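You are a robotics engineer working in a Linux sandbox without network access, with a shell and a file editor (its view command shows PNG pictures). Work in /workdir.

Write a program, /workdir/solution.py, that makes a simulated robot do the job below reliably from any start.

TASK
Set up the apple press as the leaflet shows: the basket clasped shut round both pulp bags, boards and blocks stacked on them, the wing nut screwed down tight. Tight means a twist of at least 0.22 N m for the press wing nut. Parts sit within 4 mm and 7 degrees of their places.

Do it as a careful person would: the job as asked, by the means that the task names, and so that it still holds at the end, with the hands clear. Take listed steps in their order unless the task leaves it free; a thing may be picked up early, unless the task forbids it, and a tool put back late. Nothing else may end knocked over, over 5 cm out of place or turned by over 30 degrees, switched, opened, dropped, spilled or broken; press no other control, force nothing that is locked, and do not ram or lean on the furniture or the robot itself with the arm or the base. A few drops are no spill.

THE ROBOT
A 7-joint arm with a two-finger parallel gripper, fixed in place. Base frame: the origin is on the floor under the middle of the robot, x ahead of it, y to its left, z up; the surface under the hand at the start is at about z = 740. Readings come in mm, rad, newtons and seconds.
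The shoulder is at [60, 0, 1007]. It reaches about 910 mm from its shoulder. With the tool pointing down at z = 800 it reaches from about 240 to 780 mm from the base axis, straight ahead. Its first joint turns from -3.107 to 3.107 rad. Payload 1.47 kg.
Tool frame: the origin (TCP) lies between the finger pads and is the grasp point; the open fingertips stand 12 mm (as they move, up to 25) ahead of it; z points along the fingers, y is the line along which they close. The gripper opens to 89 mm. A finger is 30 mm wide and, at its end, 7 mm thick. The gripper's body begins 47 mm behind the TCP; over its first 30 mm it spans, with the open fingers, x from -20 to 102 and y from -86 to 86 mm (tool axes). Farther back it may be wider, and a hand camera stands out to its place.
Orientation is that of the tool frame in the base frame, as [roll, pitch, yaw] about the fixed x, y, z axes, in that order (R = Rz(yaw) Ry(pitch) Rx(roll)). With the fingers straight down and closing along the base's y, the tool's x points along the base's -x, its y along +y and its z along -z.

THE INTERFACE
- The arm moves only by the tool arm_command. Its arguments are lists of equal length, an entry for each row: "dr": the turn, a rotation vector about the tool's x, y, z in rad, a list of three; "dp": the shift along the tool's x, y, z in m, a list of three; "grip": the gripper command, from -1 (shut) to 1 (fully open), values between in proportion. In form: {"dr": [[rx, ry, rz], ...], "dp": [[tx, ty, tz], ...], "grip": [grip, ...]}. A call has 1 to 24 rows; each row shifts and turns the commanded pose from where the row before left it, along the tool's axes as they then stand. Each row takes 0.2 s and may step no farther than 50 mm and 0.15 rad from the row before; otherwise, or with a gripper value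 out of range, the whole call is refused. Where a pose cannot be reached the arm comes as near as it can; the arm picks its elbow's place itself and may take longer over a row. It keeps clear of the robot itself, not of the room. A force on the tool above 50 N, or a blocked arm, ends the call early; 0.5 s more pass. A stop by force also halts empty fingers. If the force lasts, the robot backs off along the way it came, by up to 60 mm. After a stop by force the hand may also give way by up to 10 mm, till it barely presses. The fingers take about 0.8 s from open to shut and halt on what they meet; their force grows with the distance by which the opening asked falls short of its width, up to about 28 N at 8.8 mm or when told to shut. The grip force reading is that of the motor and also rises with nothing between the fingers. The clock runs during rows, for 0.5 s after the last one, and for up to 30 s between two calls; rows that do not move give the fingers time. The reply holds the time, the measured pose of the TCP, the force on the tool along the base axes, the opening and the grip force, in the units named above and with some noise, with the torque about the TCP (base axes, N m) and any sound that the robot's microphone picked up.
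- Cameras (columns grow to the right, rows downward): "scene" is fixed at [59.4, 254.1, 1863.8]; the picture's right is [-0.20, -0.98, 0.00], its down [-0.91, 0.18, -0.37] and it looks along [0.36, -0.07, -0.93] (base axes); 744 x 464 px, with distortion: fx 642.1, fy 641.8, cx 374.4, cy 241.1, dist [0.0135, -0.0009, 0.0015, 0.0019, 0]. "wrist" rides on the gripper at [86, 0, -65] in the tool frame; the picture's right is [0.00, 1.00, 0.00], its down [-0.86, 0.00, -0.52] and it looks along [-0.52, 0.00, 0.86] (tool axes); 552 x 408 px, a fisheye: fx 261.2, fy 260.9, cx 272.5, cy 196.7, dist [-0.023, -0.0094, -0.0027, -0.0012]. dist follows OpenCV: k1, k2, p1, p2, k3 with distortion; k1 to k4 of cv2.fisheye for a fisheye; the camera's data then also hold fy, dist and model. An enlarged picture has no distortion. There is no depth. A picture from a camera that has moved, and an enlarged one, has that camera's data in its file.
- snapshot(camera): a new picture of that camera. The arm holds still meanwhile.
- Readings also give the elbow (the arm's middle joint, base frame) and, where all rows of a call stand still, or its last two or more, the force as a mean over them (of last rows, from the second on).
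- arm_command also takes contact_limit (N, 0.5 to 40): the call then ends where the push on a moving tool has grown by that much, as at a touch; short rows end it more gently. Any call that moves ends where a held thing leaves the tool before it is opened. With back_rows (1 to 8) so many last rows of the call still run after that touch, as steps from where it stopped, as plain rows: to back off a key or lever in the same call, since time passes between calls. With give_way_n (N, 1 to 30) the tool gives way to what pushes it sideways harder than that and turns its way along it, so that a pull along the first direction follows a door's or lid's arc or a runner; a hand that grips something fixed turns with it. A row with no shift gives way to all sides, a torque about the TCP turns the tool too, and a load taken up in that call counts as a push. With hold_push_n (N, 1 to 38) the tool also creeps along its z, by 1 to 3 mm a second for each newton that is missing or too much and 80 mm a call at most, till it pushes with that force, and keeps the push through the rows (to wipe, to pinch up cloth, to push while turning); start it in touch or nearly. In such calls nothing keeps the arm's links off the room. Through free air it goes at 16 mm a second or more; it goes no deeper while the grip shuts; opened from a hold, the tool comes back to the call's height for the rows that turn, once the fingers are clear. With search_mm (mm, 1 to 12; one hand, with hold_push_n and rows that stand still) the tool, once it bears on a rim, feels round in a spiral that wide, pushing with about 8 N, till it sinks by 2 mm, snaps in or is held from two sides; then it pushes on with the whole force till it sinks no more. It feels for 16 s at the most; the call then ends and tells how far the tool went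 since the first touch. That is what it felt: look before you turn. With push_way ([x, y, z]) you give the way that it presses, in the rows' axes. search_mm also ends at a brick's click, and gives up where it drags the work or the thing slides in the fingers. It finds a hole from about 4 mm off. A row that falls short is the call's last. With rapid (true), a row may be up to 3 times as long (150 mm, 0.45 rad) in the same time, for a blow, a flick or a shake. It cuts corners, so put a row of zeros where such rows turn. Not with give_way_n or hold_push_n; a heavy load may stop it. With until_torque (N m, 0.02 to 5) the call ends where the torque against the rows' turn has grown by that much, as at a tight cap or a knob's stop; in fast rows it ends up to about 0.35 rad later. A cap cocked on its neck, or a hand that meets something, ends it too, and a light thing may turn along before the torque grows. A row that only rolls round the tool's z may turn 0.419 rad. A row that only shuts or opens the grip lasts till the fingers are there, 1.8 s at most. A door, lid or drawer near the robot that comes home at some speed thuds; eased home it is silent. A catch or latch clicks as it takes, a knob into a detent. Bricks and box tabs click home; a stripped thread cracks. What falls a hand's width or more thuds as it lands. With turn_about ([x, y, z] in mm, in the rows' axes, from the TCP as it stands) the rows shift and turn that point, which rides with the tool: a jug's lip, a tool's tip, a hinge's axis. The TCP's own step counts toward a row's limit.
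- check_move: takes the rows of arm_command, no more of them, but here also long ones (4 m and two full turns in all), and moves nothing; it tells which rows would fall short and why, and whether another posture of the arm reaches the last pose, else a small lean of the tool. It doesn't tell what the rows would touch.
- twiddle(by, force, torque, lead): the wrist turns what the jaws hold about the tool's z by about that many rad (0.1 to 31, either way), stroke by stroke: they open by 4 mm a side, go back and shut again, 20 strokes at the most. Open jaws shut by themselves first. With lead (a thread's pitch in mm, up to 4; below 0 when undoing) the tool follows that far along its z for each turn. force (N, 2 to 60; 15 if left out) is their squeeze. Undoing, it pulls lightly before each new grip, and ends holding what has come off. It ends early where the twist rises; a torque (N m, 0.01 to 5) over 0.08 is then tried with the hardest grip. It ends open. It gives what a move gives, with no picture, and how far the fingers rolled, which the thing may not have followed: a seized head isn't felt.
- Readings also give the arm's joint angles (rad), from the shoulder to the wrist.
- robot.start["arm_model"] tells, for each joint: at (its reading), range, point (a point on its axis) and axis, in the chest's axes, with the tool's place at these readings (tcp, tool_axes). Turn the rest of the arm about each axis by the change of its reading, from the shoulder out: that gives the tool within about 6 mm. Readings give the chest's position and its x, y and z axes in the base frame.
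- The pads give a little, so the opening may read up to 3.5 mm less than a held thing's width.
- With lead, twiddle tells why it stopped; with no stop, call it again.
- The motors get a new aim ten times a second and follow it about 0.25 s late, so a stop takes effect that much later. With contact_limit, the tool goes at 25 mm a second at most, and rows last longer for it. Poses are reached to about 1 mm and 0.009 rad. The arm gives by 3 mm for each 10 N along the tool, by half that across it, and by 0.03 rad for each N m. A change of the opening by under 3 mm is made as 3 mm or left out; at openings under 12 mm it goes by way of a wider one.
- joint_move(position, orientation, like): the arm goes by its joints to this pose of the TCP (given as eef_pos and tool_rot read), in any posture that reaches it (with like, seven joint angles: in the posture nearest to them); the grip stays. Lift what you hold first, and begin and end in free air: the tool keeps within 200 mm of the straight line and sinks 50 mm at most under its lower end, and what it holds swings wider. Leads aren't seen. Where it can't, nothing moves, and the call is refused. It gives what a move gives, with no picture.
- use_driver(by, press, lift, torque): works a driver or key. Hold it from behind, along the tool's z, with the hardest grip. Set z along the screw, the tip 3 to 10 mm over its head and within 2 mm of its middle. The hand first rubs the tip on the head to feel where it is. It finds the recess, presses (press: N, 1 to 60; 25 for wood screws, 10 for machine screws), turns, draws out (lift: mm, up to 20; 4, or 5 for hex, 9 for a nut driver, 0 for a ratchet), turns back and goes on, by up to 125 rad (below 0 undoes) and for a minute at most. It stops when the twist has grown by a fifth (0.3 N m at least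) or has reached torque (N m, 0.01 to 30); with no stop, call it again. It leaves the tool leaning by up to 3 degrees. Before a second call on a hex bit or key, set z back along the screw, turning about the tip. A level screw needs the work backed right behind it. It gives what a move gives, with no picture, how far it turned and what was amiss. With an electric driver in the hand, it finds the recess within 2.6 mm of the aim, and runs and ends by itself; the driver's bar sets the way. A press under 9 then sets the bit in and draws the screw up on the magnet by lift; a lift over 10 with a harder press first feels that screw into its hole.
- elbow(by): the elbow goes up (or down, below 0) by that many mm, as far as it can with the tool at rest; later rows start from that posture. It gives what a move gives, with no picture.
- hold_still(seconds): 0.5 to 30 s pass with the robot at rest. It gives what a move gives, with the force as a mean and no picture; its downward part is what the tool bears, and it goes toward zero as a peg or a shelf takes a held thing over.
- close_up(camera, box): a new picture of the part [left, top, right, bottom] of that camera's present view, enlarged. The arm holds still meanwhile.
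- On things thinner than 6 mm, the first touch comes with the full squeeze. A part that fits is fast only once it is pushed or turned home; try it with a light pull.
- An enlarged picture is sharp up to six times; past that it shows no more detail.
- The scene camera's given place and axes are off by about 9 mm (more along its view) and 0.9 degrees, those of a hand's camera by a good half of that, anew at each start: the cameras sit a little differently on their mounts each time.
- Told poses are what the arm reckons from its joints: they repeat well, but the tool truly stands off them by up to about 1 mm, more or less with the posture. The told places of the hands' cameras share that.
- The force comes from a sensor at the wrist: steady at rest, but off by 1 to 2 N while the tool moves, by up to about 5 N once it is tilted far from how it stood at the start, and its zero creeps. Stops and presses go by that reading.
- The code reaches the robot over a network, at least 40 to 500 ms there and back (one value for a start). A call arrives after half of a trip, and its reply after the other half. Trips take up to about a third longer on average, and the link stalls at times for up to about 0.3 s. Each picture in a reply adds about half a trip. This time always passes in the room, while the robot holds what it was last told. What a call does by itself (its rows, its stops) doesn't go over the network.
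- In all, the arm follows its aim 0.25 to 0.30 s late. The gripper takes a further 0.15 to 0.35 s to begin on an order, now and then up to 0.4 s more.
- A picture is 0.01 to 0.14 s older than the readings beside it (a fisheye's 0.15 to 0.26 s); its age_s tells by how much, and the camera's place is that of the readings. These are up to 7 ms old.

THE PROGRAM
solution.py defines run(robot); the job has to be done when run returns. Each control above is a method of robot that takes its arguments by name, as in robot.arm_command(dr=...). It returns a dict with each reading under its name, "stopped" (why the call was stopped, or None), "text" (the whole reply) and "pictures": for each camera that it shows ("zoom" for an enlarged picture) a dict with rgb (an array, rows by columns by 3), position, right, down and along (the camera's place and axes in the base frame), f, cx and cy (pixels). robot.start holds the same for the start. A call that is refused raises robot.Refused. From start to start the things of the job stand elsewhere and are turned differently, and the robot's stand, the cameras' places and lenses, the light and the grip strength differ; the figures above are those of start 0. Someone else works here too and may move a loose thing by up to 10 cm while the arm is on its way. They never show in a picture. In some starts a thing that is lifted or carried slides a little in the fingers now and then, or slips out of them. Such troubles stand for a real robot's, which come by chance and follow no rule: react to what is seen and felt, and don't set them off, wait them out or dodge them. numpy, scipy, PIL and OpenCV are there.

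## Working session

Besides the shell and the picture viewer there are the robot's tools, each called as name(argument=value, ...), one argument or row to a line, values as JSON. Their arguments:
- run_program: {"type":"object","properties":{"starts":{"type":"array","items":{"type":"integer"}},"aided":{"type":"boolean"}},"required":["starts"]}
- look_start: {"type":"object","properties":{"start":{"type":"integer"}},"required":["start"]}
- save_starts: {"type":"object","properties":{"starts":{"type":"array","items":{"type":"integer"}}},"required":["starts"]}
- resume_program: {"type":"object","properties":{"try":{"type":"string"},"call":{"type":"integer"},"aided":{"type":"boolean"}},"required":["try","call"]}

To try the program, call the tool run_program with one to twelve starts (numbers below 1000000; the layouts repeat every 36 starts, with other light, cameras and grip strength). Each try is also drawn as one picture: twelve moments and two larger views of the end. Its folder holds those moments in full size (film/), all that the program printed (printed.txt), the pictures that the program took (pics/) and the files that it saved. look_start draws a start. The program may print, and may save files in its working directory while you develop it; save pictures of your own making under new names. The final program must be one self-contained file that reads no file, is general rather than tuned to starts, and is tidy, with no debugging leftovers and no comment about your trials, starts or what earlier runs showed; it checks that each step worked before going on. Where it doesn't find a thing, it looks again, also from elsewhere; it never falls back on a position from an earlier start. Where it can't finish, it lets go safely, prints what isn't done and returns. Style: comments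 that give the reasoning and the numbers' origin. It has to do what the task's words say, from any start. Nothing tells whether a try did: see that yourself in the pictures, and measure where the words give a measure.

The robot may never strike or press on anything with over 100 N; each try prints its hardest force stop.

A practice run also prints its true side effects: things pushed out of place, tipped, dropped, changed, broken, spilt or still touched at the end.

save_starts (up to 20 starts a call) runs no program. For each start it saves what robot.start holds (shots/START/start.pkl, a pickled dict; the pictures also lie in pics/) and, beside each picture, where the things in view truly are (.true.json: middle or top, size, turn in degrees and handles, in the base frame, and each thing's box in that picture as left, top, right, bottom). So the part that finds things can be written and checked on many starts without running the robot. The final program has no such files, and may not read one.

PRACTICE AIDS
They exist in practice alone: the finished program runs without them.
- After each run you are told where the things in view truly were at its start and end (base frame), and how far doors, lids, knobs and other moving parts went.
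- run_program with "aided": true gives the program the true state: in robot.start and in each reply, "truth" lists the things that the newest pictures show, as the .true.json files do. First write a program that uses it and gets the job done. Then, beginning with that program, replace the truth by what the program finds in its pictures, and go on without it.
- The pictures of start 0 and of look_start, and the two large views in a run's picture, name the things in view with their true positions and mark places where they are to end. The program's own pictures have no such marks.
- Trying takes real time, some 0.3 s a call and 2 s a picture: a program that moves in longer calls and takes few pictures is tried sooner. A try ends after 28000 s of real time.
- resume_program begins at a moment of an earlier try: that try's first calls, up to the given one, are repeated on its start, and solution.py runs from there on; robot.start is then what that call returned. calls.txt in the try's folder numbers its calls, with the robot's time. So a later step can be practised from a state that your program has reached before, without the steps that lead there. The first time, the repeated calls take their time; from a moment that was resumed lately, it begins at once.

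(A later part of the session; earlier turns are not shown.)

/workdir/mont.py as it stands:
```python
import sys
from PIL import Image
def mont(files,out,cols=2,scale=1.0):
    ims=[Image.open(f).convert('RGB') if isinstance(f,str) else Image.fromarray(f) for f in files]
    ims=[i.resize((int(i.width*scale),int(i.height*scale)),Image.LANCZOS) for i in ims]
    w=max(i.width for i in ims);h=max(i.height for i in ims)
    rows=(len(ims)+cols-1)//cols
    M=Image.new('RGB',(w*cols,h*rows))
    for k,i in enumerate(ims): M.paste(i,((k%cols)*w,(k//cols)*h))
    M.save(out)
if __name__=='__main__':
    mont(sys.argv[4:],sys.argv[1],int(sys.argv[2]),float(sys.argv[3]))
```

View /workdir/tmp/a.png

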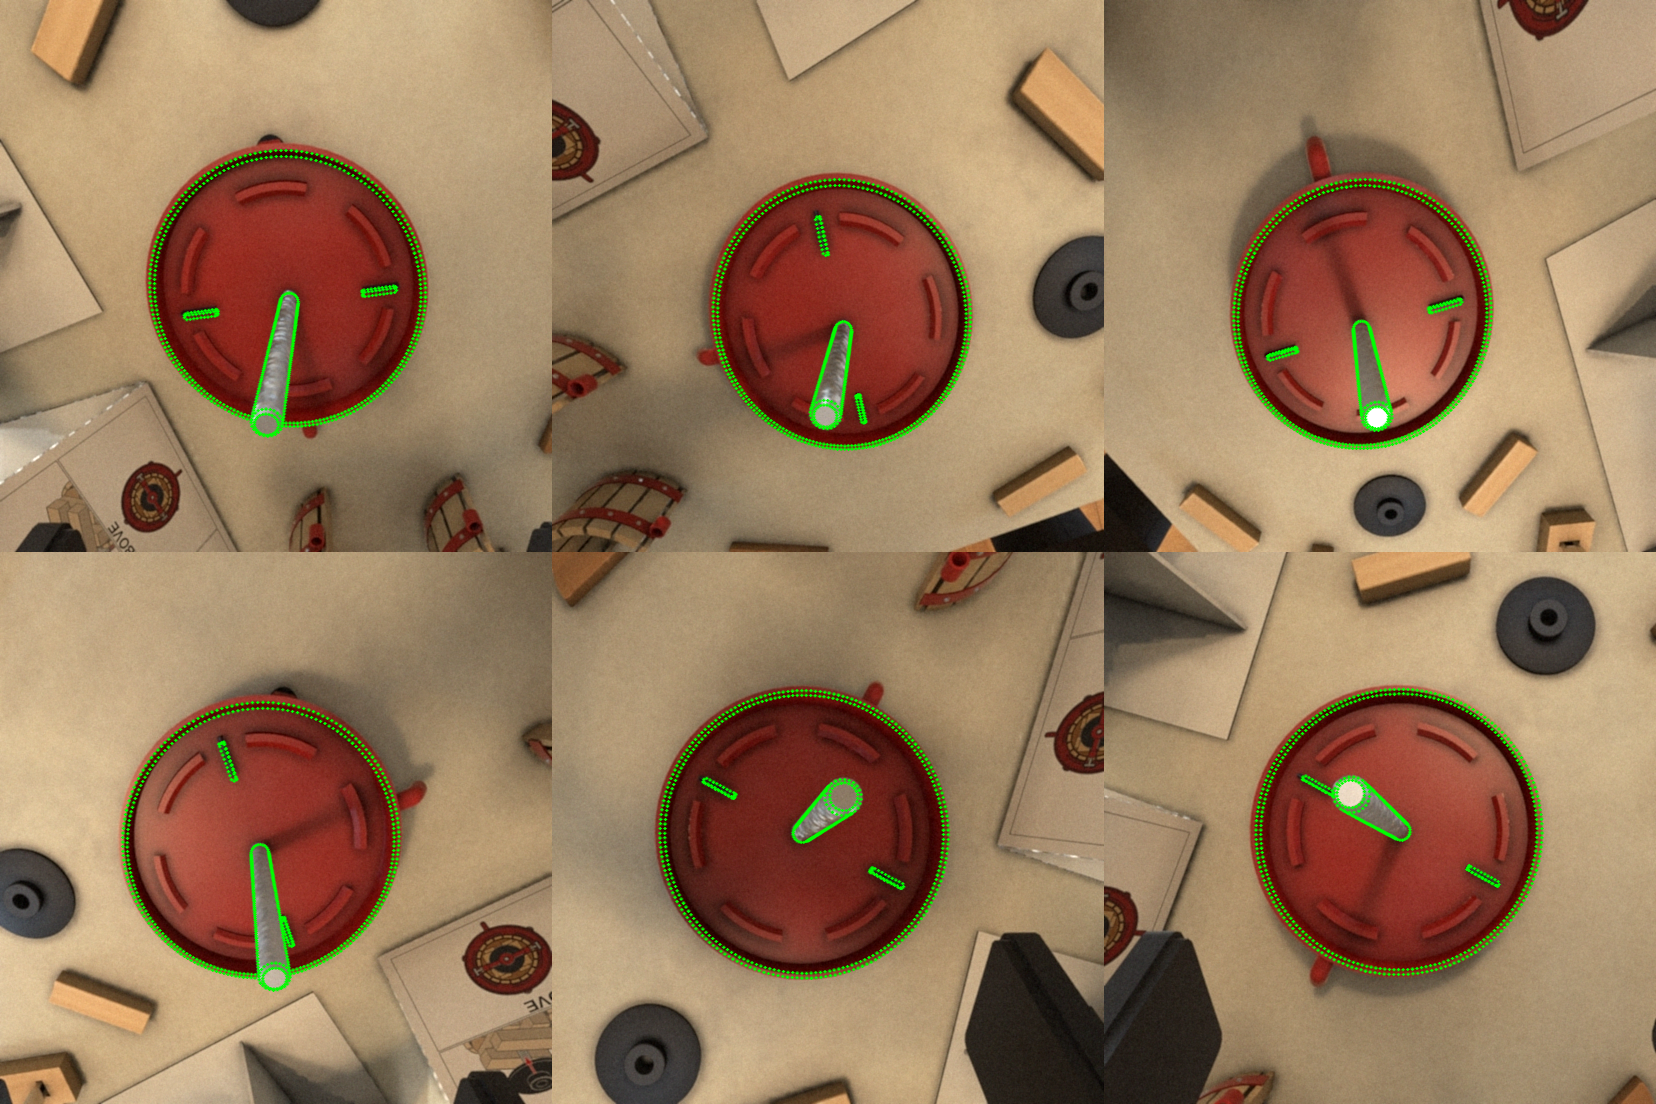

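```bash
cd /workdir; mkdir -p src; cat > src/a_geometry.py <<'EOF'
import numpy as np
import cv2
from scipy.spatial import ConvexHull
from scipy.spatial.transform import Rotation

inv = np.linalg.inv
norm = np.linalg.norm
rad = np.radians
UP = np.array([0.0, 0.0, 1.0])


# ---------------------------------------------------------------- poses (4 x 4, mm)

def pose(place=(0, 0, 0), turn=(0, 0, 0)):
    """A pose from a place and either a rotation vector or a rotation matrix."""
    T = np.eye(4)
    T[:3, :3] = turn if np.ndim(turn) == 2 else Rotation.from_rotvec(turn).as_matrix()
    T[:3, 3] = place
    return T


def flat(x, y, z, yaw=0.0):
    return pose((x, y, z), (0, 0, yaw))


def apply(T, points):
    return np.asarray(points, float) @ T[:3, :3].T + T[:3, 3]


def shifted(T, by):
    return pose(by) @ T


def turn_of(T):
    return Rotation.from_matrix(T[:3, :3]).as_rotvec()


def yaw_of(T):
    return np.arctan2(T[1, 0], T[0, 0])


def lean_of(T):
    return np.arccos(np.clip(T[2, 2], -1, 1))


def wrap(angle):
    return (angle + np.pi) % (2 * np.pi) - np.pi


def between(A, B, share):
    """The pose that share of the way from A to B, straight and turning evenly."""
    turned = A[:3, :3] @ pose(turn=share * turn_of(inv(A) @ B))[:3, :3]
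    return pose(A[:3, 3] + share * (B[:3, 3] - A[:3, 3]), turned)


# ---------------------------------------------------------------- shapes

def arc(r, first=0, last=360, n=48, at=(0, 0)):
    a = rad(np.linspace(first, last, n + 1))
    return np.c_[r * np.cos(a), r * np.sin(a)] + at


def level(xy, z):
    return np.c_[xy, np.full(len(xy), float(z))]


def prism(xy, low, high):
    return np.r_[level(xy, low), level(xy, high)]


def disc(r, low, high, n=32, at=(0, 0)):
    return prism(arc(r, n=n, at=at)[1:], low, high)


def box(x0, x1, y0, y1, low, high):
    return prism(np.array([[x0, y0], [x1, y0], [x1, y1], [x0, y1]], float), low, high)


def mirrored(points, axis):
    """The points and their mirror image."""
    return [points, points * (1 - 2 * np.eye(3)[axis])]


# How a surface differs from what usually lies behind it, in (brightness, red, blue).
PLAIN, RED, DARK, WARM = np.zeros(3), np.array([-0.3, 0.95, 0]), np.array([-1.0, 0, 0]), np.array([0, 0.6, -0.8])


class Shape:
    """A thing as convex solids, with points along their edges for matching and for clearances.

    solids are (corners, tone) pairs; shells are alike but hide nothing; wires are extra lines such as
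    the mouth of a hole; fillers hide and collide but are too rough to match against a picture.
    """

    def __init__(self, solids, wires=(), shells=(), fillers=(), step=2.5):
        self.faces, lines = [], []
        bodies = [*solids, *[(corners, None) for corners in fillers], *shells]
        for k, (corners, tone) in enumerate(bodies):
            hull = ConvexHull(corners)
            if k < len(solids) + len(fillers):
                self.faces.append(np.unique(hull.equations.round(5), axis=0))
            for f, (triangle, beside) in enumerate(zip(hull.simplices, hull.neighbors)):
                for j in range(3):
                    n1, n2 = hull.equations[f, :3], hull.equations[beside[j], :3]
                    if beside[j] > f and n1 @ n2 < 0.99999:
                        lines.append([*corners[triangle[j - 1]], *corners[triangle[j - 2]], *n1, *n2,
                                      *(PLAIN if tone is None else tone), k, tone is not None])
        for wire in wires:
            lines += [[*a, *b, *np.zeros(9), -1, True] for a, b in zip(wire[:-1], wire[1:])]
        lines = np.array(lines)
        run = lines[:, 3:6] - lines[:, :3]
        length = norm(run, axis=1)
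        count = np.maximum(1, np.round(length / step)).astype(int)
        line = np.repeat(np.arange(len(lines)), count)
        share = np.concatenate([(np.arange(n) + 0.5) / n for n in count])
        self.points = lines[line, :3] + run[line] * share[:, None]
        self.along = (run / length[:, None])[line]
        self.weight = (length / count / step)[line]
        self.side1, self.side2, self.tone = lines[line, 6:9], lines[line, 9:12], lines[line, 12:15]
        self.owner, self.drawn = lines[line, 15].astype(int), lines[line, 16] > 0
        self.crease = (self.side1 * self.side2).sum(1) < 0.75
        self.corners = np.concatenate([corners for corners, _ in bodies])
        self.middle = (self.corners.min(0) + self.corners.max(0)) / 2
        self.radius = norm(self.corners - self.middle, axis=1).max()
        self.bounds = [(corners.min(0), corners.max(0)) for corners, _ in bodies[:len(self.faces)]]
        # One point per 4 mm cell is enough for clearances.
        outline = np.r_[self.corners, self.points]
        self.probes = outline[np.unique(np.round(outline / 4), axis=0, return_index=True)[1]]

    def hides(self, eye, points, owner=None):
        """Which of the points lie behind one of the solids, seen from eye (all in the shape's frame)."""
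        ray = points - eye
        short_of = 1 - 0.4 / norm(ray, axis=1)
        hidden = np.zeros(len(points), bool)
        for k, faces in enumerate(self.faces):
            rate = ray @ faces[:, :3].T
            meet = -(faces[:, :3] @ eye + faces[:, 3] + 0.05) / np.where(np.abs(rate) < 1e-9, 1e-9, rate)
            enter, leave = np.where(rate < 0, meet, 0).max(1), np.where(rate >= 0, meet, 1).min(1)
            hit = enter < np.minimum(leave, short_of)
            hidden |= hit if owner is None else hit & (owner != k)
        return hidden

    def visible(self, eye):
        """The edge points seen from eye, and which of them lie on an outline."""
        towards = eye - self.points
        front1, front2 = (towards * self.side1).sum(1) > 0, (towards * self.side2).sum(1) > 0
        outline = front1 != front2
        seen = np.flatnonzero(self.drawn & (outline | (self.crease & front1) | (self.owner < 0)))
        seen = seen[~self.hides(eye, self.points[seen], self.owner[seen])]
        return seen, outline[seen]

    def distance(self, points, limit):
        """The least distance of the points from the solids, up to limit; below 0 inside."""
        for faces, (low, high) in zip(self.faces, self.bounds):
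            reach = max(limit, 0)
            near = points[((points > low - reach) & (points < high + reach)).all(1)]
            if len(near):
                limit = min(limit, (near @ faces[:, :3].T + faces[:, 3]).max(1).min())
        return limit


def clearance(shape, T, others, limit=15.0):
    """The gap between a shape at T and the nearest of others, a list of (shape, pose), up to limit."""
    for other, U in others:
        relative = inv(U) @ T
        if norm(apply(relative, shape.middle) - other.middle) < shape.radius + other.radius + limit:
            limit = other.distance(apply(relative, shape.probes), limit)
            limit = shape.distance(apply(inv(relative), other.probes), limit)
    return limit
EOF
cat > src/c_vision.py <<'EOF'
from a_geometry import *  # build: drop


# ---------------------------------------------------------------- pictures and model fitting

class View:
    """A picture of the hand camera with its lens and the camera pose that the robot told."""

    def __init__(self, picture):
        self.rgb = picture["rgb"]
        axes = np.array([picture["right"], picture["down"], picture["along"]]).T
        self.told = pose(picture["position"], Rotation.from_matrix(axes).as_matrix())
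        self.f, self.fy = picture["f"], picture.get("fy", picture["f"])
        self.centre = np.array([picture["cx"], picture["cy"]])
        self.fisheye = picture["dist"] if picture.get("model") == "fisheye" else None
        # Logarithms make edges equally strong in light and shade; the offset tames grain in the dark.
        log = np.log(cv2.GaussianBlur(self.rgb.astype(np.float32), (0, 0), 0.8) + 12)
        self.tones = np.dstack([log.mean(2), 2 * (log[..., 0] - log[..., 1]), 2 * (log[..., 2] - log[..., 1])])

    def pixels(self, points):
        """Where points, given in the camera's frame, show in the picture."""
        if self.fisheye is None:
            scale = 1 / np.maximum(points[:, 2], 1e-3)
        else:
            r = np.maximum(np.hypot(points[:, 0], points[:, 1]), 1e-9)
            angle = np.arctan2(r, points[:, 2])
            bent = np.minimum(angle, 1.3) ** 2
            scale = angle * (1 + bent * np.polyval(self.fisheye[::-1], bent)) / r
        return points[:, :2] * scale[:, None] * (self.f, self.fy) + self.centre

    def holds(self, pixels, margin=4):
        height, width = self.rgb.shape[:2]
        inside = ((pixels > margin) & (pixels < np.array([width, height]) - 1 - margin)).all(1)
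        # The fisheye's image circle ends a little over 1 rad off its axis.
        return inside if self.fisheye is None else inside & (norm(pixels - self.centre, axis=1) < self.f)


class Edges:
    """A shape's visible edge points in one view, and the picture's edge strength across each of them.

    T is the shape's pose in the camera's frame; screens are (shape, pose) pairs that may hide it;
    reach is how far to each side of an edge the picture is read, in mm.
    """

    def __init__(self, view, shape, T, screens, reach):
        seen, outline = shape.visible(inv(T)[:3, 3])
        at = apply(T, shape.points[seen])
        self.view, self.expected = view, shape.weight[seen].sum()
        pixels = view.pixels(at)
        along = view.pixels(apply(T, shape.points[seen] + 0.1 * shape.along[seen])) - pixels
        scale = view.f / norm(at, axis=1)
        stretch = norm(along, axis=1) / (0.1 * scale)
        keep = view.holds(pixels) & (stretch > 0.2)
        for screen, U in screens:
            keep[keep] = ~screen.hides(inv(U)[:3, 3], apply(inv(U), at[keep]))
        seen, outline, self.pixels, self.scale = seen[keep], outline[keep], pixels[keep], scale[keep]
        self.points, self.weight = shape.points[seen], shape.weight[seen] * np.minimum(stretch[keep], 1)
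        if not len(seen):
            return
        along = along[keep] / norm(along[keep], axis=1)[:, None]
        across = np.c_[-along[:, 1], along[:, 0]]
        outward = view.pixels(apply(T, self.points + 0.1 * (shape.side1 + shape.side2)[seen])) - self.pixels
        self.across = across * np.where((outward * across).sum(1) < 0, -1, 1)[:, None]
        self.span = int(np.ceil(max(3, reach * np.median(self.scale))))
        offsets = np.arange(-self.span - 2, self.span + 3)
        profile = 0
        for aside in (-2, 0, 2):
            spots = (self.pixels + aside * along)[:, None] + offsets[None, :, None] * self.across[:, None]
            profile = profile + cv2.remap(view.tones, spots.astype(np.float32), None, cv2.INTER_LINEAR,
                                          borderMode=cv2.BORDER_REPLICATE) / 3
        drop = (profile[:, :-2] - profile[:, 2:]) / 2
        size = norm(drop, axis=2) + 1e-6
        # An outline counts less where the colour changes the wrong way round for its material.
        tone = shape.tone[seen] * outline[:, None]
        agree = (drop * tone[:, None]).sum(2) / size
        trust = np.where(tone.any(1)[:, None], np.clip(0.5 + agree, 0.1, 1), 0.8)[:, 1:-1]
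        before, size, after = size[:, :-2], size[:, 1:-1], size[:, 2:]
        # Saturating at about twice the grain keeps one strong edge from outweighing many faint ones.
        self.strength = ((size >= before) & (size > after)) * trust * size ** 2 / (size ** 2 + 0.03 ** 2)
        self.size = size
        self.offset = offsets[2:-2] + np.clip(0.5 * (before - after) / np.minimum(before - 2 * size + after, -1e-9), -0.5, 0.5)

    def shifts(self, T):
        """How many pixels outward each point lies with the shape at T instead."""
        return ((self.view.pixels(apply(T, self.points)) - self.pixels) * self.across).sum(1)

    def nearest(self, width):
        """Offset in pixels and strength of the best edge within about width mm of each point."""
        width = np.maximum(width * self.scale, 1.0)[:, None]
        pull = self.strength * self.size ** 0.25 * np.exp(-0.5 * (self.offset / width) ** 2)
        best = np.arange(len(pull)), pull.argmax(1)
        return self.offset[best], self.strength[best]

    def support(self):
        """The weight of the points that lie on an edge of the picture, to half a millimetre or a pixel."""
        width = np.maximum(0.5 * self.scale, 1.0)[:, None]
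        return self.weight @ (self.strength * np.exp(-0.5 * (self.offset / width) ** 2)).max(1)


class Fit:
    """Matches shapes to pictures by moving some parameters x, which start at 0.

    Each term is (view, shape, place, screens): place(x) is the shape's pose in that camera's frame.
    spread tells how far each parameter may be off; reach how far that may move an edge, in mm.
    A random search over the edge strengths picks the right edges, then least squares settles on them.
    """

    def __init__(self, terms, spread, reach):
        self.terms, self.spread = terms, np.asarray(spread, float)
        self.x = np.zeros(len(spread))
        self.support, self.count, self.shown = 0.0, 0.0, 0.0
        self.error = self.spread.copy()
        for share in (1.0, 0.4) if reach > 3 else (1.0,):
            self._search(reach * share, share)
        for width in (0.9, 0.6, 0.5):
            self._settle(width)
        found = [edges for edges, _ in self._read(1.5)]
        if found:
            self.count = sum(edges.weight.sum() for edges in found)
            self.support = sum(edges.support() for edges in found) / self.count
            self.shown = self.count / sum(edges.expected for edges in found)

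    def _read(self, reach):
        """Each term's edges and how they move, in pixels per spread of each parameter."""
        read = []
        for view, shape, place, screens in self.terms:
            edges = Edges(view, shape, place(self.x), screens, reach)
            if len(edges.points):
                slopes = [edges.shifts(place(self.x + 0.01 * step)) * 100 for step in np.diag(self.spread)]
                read.append((edges, np.array(slopes).T))
        return read

    def _search(self, reach, share):
        read = self._read(reach)
        if not read:
            return
        total = sum(edges.weight.sum() for edges, _ in read)
        chance = np.random.default_rng(0)
        size = len(self.x)
        best = np.zeros((1, size))
        for narrowing in (1, 0.6, 0.35, 0.2, 0.1):
            tries = np.r_[best, best[chance.integers(len(best), size=700)]
                          + share * narrowing * chance.normal(size=(700, size))]
            score = -0.004 * ((tries + self.x / self.spread) ** 2).sum(1)
            for edges, slopes in read:
                blur = max(0.8, 0.2 * reach * narrowing * np.median(edges.scale))
                steps = np.arange(-edges.span, edges.span + 1)
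                bell = np.exp(-0.5 * ((steps[:, None] - steps) / blur) ** 2).astype(np.float32)
                gain = np.pad(np.minimum(edges.strength.astype(np.float32) @ bell, 1), ((0, 0), (1, 1)))
                column = np.clip(np.rint(tries @ slopes.T).astype(int) + edges.span + 1, 0, 2 * edges.span + 2)
                score += gain[np.arange(len(gain)), column] @ edges.weight / total
            best = tries[np.argsort(-score)[:20]]
        self.x = self.x + best[0] * self.spread

    def _settle(self, width):
        slopes, misses, weights, widths = [], [], [], []
        for edges, slope in self._read(3 * width):
            offset, strength = edges.nearest(width)
            slopes.append(slope / edges.scale[:, None])
            misses.append(offset / edges.scale)
            weights.append(edges.weight * strength)
            widths.append(np.maximum(width, 1 / edges.scale))
        if not slopes:
            return
        slopes, misses, weights, widths = map(np.concatenate, (slopes, misses, weights, widths))
        step = np.zeros(len(self.x))
        for _ in range(5):
            # Neighbouring points err alike, so each counts as a measurement good to only 0.7 mm.
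            weight = weights / (1 + ((misses - slopes @ step) / widths) ** 2) ** 2 / 0.7 ** 2
            normal = slopes.T @ (slopes * weight[:, None]) + np.eye(len(step))
            step = np.linalg.solve(normal, slopes.T @ (weight * misses) - self.x / self.spread)
        self.x = self.x + step * self.spread
        self.error = np.sqrt(np.diag(inv(normal))) * self.spread
EOF
cat > dev/dv.py <<'EOF'
import sys; sys.path[:0]=['/workdir/src','/workdir/dev','/workdir']
import pickle, numpy as np, cv2, time
np.set_printoptions(suppress=True,linewidth=200,precision=2)
from c_vision import *
from mont import mont
def load(run):
    out=[]
    for p in pickle.load(open(f'/workdir/runs/{run}/pics.pkl','rb')):
        v=View(p); v.pic=p; v.tag=p['tag']; out.append(v)
    return out
def bright(rgb,g=.65): return np.clip((rgb/255.)**g*280,0,255).astype(np.uint8)
def draw(view,shape,T,screens=(),up=1,img=None,col=None):
    if img is None: img=cv2.resize(bright(view.rgb),None,fx=up,fy=up,interpolation=cv2.INTER_CUBIC)
    e=Edges(view,shape,T,screens,1.5)
    if len(e.points):
        ok=(e.strength*np.exp(-0.5*(e.offset/np.maximum(.5*e.scale,1)[:,None])**2)).max(1)>.3
        for (u,v),o in zip((e.pixels+.5)*up-.5,ok):
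            cv2.circle(img,(int(round(u*4)),int(round(v*4))),3,col or ((0,255,0) if o else (0,120,255)),-1,cv2.LINE_AA,2)
    return img
def shapefit(terms,build,par,free,widths=(1.5,1,.7,.5,.4)):
    """terms: (view, shapename, posefn(par), extra) ; build(name,par,extra)->Shape ; free: names. shape params start with 's'"""
    from scipy.spatial import cKDTree
    par=dict(par)
    for width in widths:
        cache={}; Js=[];rs=[];ws=[]
        for v,name,pf,extra in terms:
            key=(name,extra)
            if key not in cache:
                m=build(name,par,extra); D={}
                for k in free:
                    if k.startswith('s'+name+'_'):
                        m2=build(name,{**par,k:par[k]+.01},extra)
                        F=lambda m:np.c_[m.points,10*np.abs(m.along),10*m.owner]
                        j=cKDTree(F(m2)).query(F(m))[1]; d=m2.points[j]-m.points; d-=(d*m2.along[j]).sum(1)[:,None]*m2.along[j]; d[norm(d,axis=1)>.06]=0; D[k]=d
                cache[key]=m,D,cKDTree(m.points)
            m,D,tree=cache[key]; T=pf(par); e=Edges(v,m,T,(),3*width)
            if not len(e.points): continue
            i=tree.query(e.points)[1]; off,q=e.nearest(width); J=np.zeros((len(off),len(free)))
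            for c,k in enumerate(free):
                if k in D: J[:,c]=((v.pixels(apply(T,e.points+D[k][i]))-e.pixels)*e.across).sum(1)*100
                elif k[0]!='s':
                    T2=pf({**par,k:par[k]+.01})
                    if not np.array_equal(T2,T): J[:,c]=e.shifts(T2)*100
            Js.append(J/e.scale[:,None]); rs.append(off/e.scale); ws.append(e.weight*q)
        J,r,w=map(np.concatenate,(Js,rs,ws)); d=np.zeros(len(free))
        for it in range(6):
            rr=r-J@d; W=w/(1+(rr/width)**2)**2; d=np.linalg.solve(J.T@(J*W[:,None])+.5*np.eye(len(d)),J.T@(W*r))
        for c,k in enumerate(free): par[k]+=d[c]
    print('median miss',np.median(np.abs(rr[w>.3])).round(3))
    return par
def pr(par,pre): print({k.split('_')[-1]:round(float(v),2) for k,v in par.items() if k.startswith(pre)})
EOF
cat > dev/m9.py <<'EOF'
from dv import *
Ms=[]
for s in range(24):
    d=pickle.load(open(f'../shots/{s}/start.pkl','rb')); v=View(d['pictures']['wrist'])
    M=inv(pose(d['eef_pos'],Rotation.from_euler('xyz',d['tool_rot']).as_matrix()))@v.told; Ms.append(np.r_[M[:3,3],M[:3,2]*1000,M[:3,0]*1000])
print(np.mean(Ms,0),np.std(Ms,0))
def panm(p):
    g=lambda k:p['span_'+k]
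    S=[(np.r_[disc(g('sr'),42,g('ch'),24),level(arc(g('tr'),n=24)[1:],215)],PLAIN)]+[(k,DARK) for k in mirrored(box(g('k0'),g('k1'),-g('kw'),g('kw'),42,g('kz')),0)]
    return Shape(S,[level(arc(g('ri'),n=96),g('rim'))],[(np.r_[level(arc(g('rb'),n=96)[1:],g('zb')),level(arc(91,n=96)[1:],g('rim'))],RED)])
par={'span_'+k:v for k,v in dict(sr=6.1,ch=213.5,tr=4.7,k0=50.7,k1=73.3,kw=1.45,kz=48,ri=88,rim=57,rb=90,zb=40).items()}
PAN=panm(par); terms=[]
def mount(x): return pose(x[:3],np.array(x[3:6])*.005)
for s in (1,3,5,8,11,13,16,18):
    V=[v for v in load(f'008_start{s}') if v.tag=='pan']; t=[t for t in pickle.load(open(f'../runs/008_start{s}/truth.pkl','rb')) if t['name']=='press pan'][0]
    y=np.radians(t['yaw']); P=np.array(t['centre'])+9*np.array([-np.sin(y),np.cos(y),0])
    t0=time.time()
    T=[(v,PAN,lambda x,v=v:inv(v.told@mount(x))@flat(P[0]+x[6],P[1]+x[7],740+x[8],y+rad(x[9])),()) for v in V]
    f=Fit(T,[4,4,6,2,2,2,2,2,2,1],14)
    print(s,f.x,round(f.support,2),round(time.time()-t0,1))
    ks=[f'c{s}_{i}' for i in range(10)]; par.update(zip(ks,f.x))
    terms+=[(v,'pan',lambda p,v=v,ks=ks,P=P,y=y:inv(v.told@mount([p[k] for k in ks]))@flat(P[0]+p[ks[6]],P[1]+p[ks[7]],740+p[ks[8]],y+rad(p[ks[9]])),None) for v in V]
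par=shapefit(terms,lambda n,p,e:panm(p),par,list(par))
pr(par,'span')
for s in (1,3,5,8,11,13,16,18): pr(par,f'c{s}_')
pickle.dump(par,open('../tmp/par.pkl','wb'))
EOF
cd dev; time python3 m9.py
```

```text
[  86.34    0.05  -65.01 -517.29    0.05  855.81   -0.05 1000.     -0.09] [0.5  0.55 0.15 1.04 0.98 0.63 1.07 0.   0.94]
1 [-1.    3.28  3.85  0.    0.62 -1.49  0.91 -0.24  0.56 -0.32] 0.8 0.3
3 [-4.42  2.11  0.67 -0.55 -2.92  0.66 -0.83 -0.98  0.54 -0.09] 0.79 0.3
5 [ 2.36 -0.63 -4.03 -0.64 -0.09  0.07  1.36  0.09 -0.52  0.15] 0.69 0.3
8 [-4.81  2.77 -4.89 -0.44 -1.1  -0.08  0.79  0.01  0.91 -0.22] 0.8 0.3
11 [-1.52  0.93 -8.72  0.44 -0.68 -1.71 -0.64  0.96  0.67  0.2 ] 0.81 0.3
13 [ 1.97  2.34  6.71  0.91  0.3   1.33  0.58 -0.47  0.46 -0.16] 0.77 0.3
16 [-2.55  4.73  5.46 -1.22  1.84  0.55 -0.2   0.62  0.91  0.13] 0.8 0.3
18 [1.83 5.47 6.82 2.24 1.17 0.3  0.1  0.77 0.44 0.13] 0.76 0.3
median miss 0.133
{'sr': 6.08, 'ch': 211.43, 'tr': 5.0, 'k0': 50.29, 'k1': 74.29, 'kw': 1.63, 'kz': 43.03, 'ri': 87.86, 'rim': 56.05, 'rb': 90.0, 'zb': 40.0}
{'0': -0.81, '1': 3.38, '2': 3.98, '3': 0.07, '4': 0.51, '5': -1.52, '6': 0.9, '7': -0.25, '8': 1.6, '9': -0.25}
{'0': -4.46, '1': 2.23, '2': 0.81, '3': -0.47, '4': -2.9, '5': 0.7, '6': -0.83, '7': -0.98, '8': 1.6, '9': -0.08}
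{'0': 2.14, '1': -0.49, '2': -4.02, '3': -0.55, '4': 0.03, '5': 0.16, '6': 1.31, '7': 0.07, '8': 0.77, '9': 0.18}
{'0': -4.92, '1': 2.61, '2': -4.79, '3': -0.52, '4': -1.03, '5': -0.05, '6': 0.76, '7': 0.01, '8': 1.98, '9': -0.31}
{'0': -1.46, '1': 1.0, '2': -8.6, '3': 0.48, '4': -0.71, '5': -1.69, '6': -0.64, '7': 0.94, '8': 1.74, '9': 0.2}
{'0': 1.97, '1': 2.05, '2': 6.86, '3': 0.76, '4': 0.29, '5': 1.35, '6': 0.58, '7': -0.5, '8': 1.46, '9': -0.22}
{'0': -2.5, '1': 4.91, '2': 5.61, '3': -1.11, '4': 1.81, '5': 0.57, '6': -0.21, '7': 0.63, '8': 1.96, '9': 0.14}
{'0': 1.86, '1': 5.72, '2': 6.98, '3': 2.39, '4': 1.15, '5': 0.32, '6': 0.09, '7': 0.79, '8': 1.5, '9': 0.15}
real	0m5.440s
user	0m8.300s
sys	0m0.211s
```

```bash
cd /workdir; ls; ls src dev runs; cat src/a_geometry.py
```

```text
dev
mont.py
pics
runs
shots
solution.py
src
start0
tmp
dev:
__pycache__
dv.py
geo.py
lib0.py
m1.py
m2.py
m3.py
m4.py
m5.py
m6.py
m7.py
m8.py
m9.py
meas.py

runs:
002_start0
004_start0
005_start0
006_start17
007_start2
008_start1
008_start11
008_start13
008_start16
008_start18
008_start3
008_start5
008_start8

src:
a_geometry.py
c_vision.py
import numpy as np
import cv2
from scipy.spatial import ConvexHull
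from scipy.spatial.transform import Rotation

inv = np.linalg.inv
norm = np.linalg.norm
rad = np.radians
UP = np.array([0.0, 0.0, 1.0])


# ---------------------------------------------------------------- poses (4 x 4, mm)

def pose(place=(0, 0, 0), turn=(0, 0, 0)):
    """A pose from a place and either a rotation vector or a rotation matrix."""
    T = np.eye(4)
    T[:3, :3] = turn if np.ndim(turn) == 2 else Rotation.from_rotvec(turn).as_matrix()
    T[:3, 3] = place
    return T


def flat(x, y, z, yaw=0.0):
    return pose((x, y, z), (0, 0, yaw))


def apply(T, points):
    return np.asarray(points, float) @ T[:3, :3].T + T[:3, 3]


def shifted(T, by):
    return pose(by) @ T


def turn_of(T):
    return Rotation.from_matrix(T[:3, :3]).as_rotvec()


def yaw_of(T):
    return np.arctan2(T[1, 0], T[0, 0])


def lean_of(T):
    return np.arccos(np.clip(T[2, 2], -1, 1))


def wrap(angle):
    return (angle + np.pi) % (2 * np.pi) - np.pi


def between(A, B, share):
    """The pose that share of the way from A to B, straight and turning evenly."""
    turned = A[:3, :3] @ pose(turn=share * turn_of(inv(A) @ B))[:3, :3]
    return pose(A[:3, 3] + share * (B[:3, 3] - A[:3, 3]), turned)


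# ---------------------------------------------------------------- shapes

def arc(r, first=0, last=360, n=48, at=(0, 0)):
    a = rad(np.linspace(first, last, n + 1))
    return np.c_[r * np.cos(a), r * np.sin(a)] + at


def level(xy, z):
    return np.c_[xy, np.full(len(xy), float(z))]


def prism(xy, low, high):
    return np.r_[level(xy, low), level(xy, high)]


def disc(r, low, high, n=32, at=(0, 0)):
    return prism(arc(r, n=n, at=at)[1:], low, high)


def box(x0, x1, y0, y1, low, high):
    return prism(np.array([[x0, y0], [x1, y0], [x1, y1], [x0, y1]], float), low, high)


def mirrored(points, axis):
    """The points and their mirror image."""
    return [points, points * (1 - 2 * np.eye(3)[axis])]


# How a surface differs from what usually lies behind it, in (brightness, red, blue).
PLAIN, RED, DARK, WARM = np.zeros(3), np.array([-0.3, 0.95, 0]), np.array([-1.0, 0, 0]), np.array([0, 0.6, -0.8])


class Shape:
    """A thing as convex solids, with points along their edges for matching and for clearances.

    solids are (corners, tone) pairs; shells are alike but hide nothing; wires are extra lines such as
    the mouth of a hole; fillers hide and collide but are too rough to match against a picture.
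    """

    def __init__(self, solids, wires=(), shells=(), fillers=(), step=2.5):
        self.faces, lines = [], []
        bodies = [*solids, *[(corners, None) for corners in fillers], *shells]
        for k, (corners, tone) in enumerate(bodies):
            hull = ConvexHull(corners)
            if k < len(solids) + len(fillers):
                self.faces.append(np.unique(hull.equations.round(5), axis=0))
            for f, (triangle, beside) in enumerate(zip(hull.simplices, hull.neighbors)):
                for j in range(3):
                    n1, n2 = hull.equations[f, :3], hull.equations[beside[j], :3]
                    if beside[j] > f and n1 @ n2 < 0.99999:
                        lines.append([*corners[triangle[j - 1]], *corners[triangle[j - 2]], *n1, *n2,
                                      *(PLAIN if tone is None else tone), k, tone is not None])
        for wire in wires:
            lines += [[*a, *b, *np.zeros(9), -1, True] for a, b in zip(wire[:-1], wire[1:])]
        lines = np.array(lines)
        run = lines[:, 3:6] - lines[:, :3]
        length = norm(run, axis=1)
        count = np.maximum(1, np.round(length / step)).astype(int)
        line = np.repeat(np.arange(len(lines)), count)
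        share = np.concatenate([(np.arange(n) + 0.5) / n for n in count])
        self.points = lines[line, :3] + run[line] * share[:, None]
        self.along = (run / length[:, None])[line]
        self.weight = (length / count / step)[line]
        self.side1, self.side2, self.tone = lines[line, 6:9], lines[line, 9:12], lines[line, 12:15]
        self.owner, self.drawn = lines[line, 15].astype(int), lines[line, 16] > 0
        self.crease = (self.side1 * self.side2).sum(1) < 0.75
        self.corners = np.concatenate([corners for corners, _ in bodies])
        self.middle = (self.corners.min(0) + self.corners.max(0)) / 2
        self.radius = norm(self.corners - self.middle, axis=1).max()
        self.bounds = [(corners.min(0), corners.max(0)) for corners, _ in bodies[:len(self.faces)]]
        # One point per 4 mm cell is enough for clearances.
        outline = np.r_[self.corners, self.points]
        self.probes = outline[np.unique(np.round(outline / 4), axis=0, return_index=True)[1]]

    def hides(self, eye, points, owner=None):
        """Which of the points lie behind one of the solids, seen from eye (all in the shape's frame)."""
        ray = points - eye
        short_of = 1 - 0.4 / norm(ray, axis=1)
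        hidden = np.zeros(len(points), bool)
        for k, faces in enumerate(self.faces):
            rate = ray @ faces[:, :3].T
            meet = -(faces[:, :3] @ eye + faces[:, 3] + 0.05) / np.where(np.abs(rate) < 1e-9, 1e-9, rate)
            enter, leave = np.where(rate < 0, meet, 0).max(1), np.where(rate >= 0, meet, 1).min(1)
            hit = enter < np.minimum(leave, short_of)
            hidden |= hit if owner is None else hit & (owner != k)
        return hidden

    def visible(self, eye):
        """The edge points seen from eye, and which of them lie on an outline."""
        towards = eye - self.points
        front1, front2 = (towards * self.side1).sum(1) > 0, (towards * self.side2).sum(1) > 0
        outline = front1 != front2
        seen = np.flatnonzero(self.drawn & (outline | (self.crease & front1) | (self.owner < 0)))
        seen = seen[~self.hides(eye, self.points[seen], self.owner[seen])]
        return seen, outline[seen]

    def distance(self, points, limit):
        """The least distance of the points from the solids, up to limit; below 0 inside."""
        for faces, (low, high) in zip(self.faces, self.bounds):
            reach = max(limit, 0)
            near = points[((points > low - reach) & (points < high + reach)).all(1)]
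            if len(near):
                limit = min(limit, (near @ faces[:, :3].T + faces[:, 3]).max(1).min())
        return limit


def clearance(shape, T, others, limit=15.0):
    """The gap between a shape at T and the nearest of others, a list of (shape, pose), up to limit."""
    for other, U in others:
        relative = inv(U) @ T
        if norm(apply(relative, shape.middle) - other.middle) < shape.radius + other.radius + limit:
            limit = other.distance(apply(relative, shape.probes), limit)
            limit = shape.distance(apply(inv(relative), other.probes), limit)
    return limit
```

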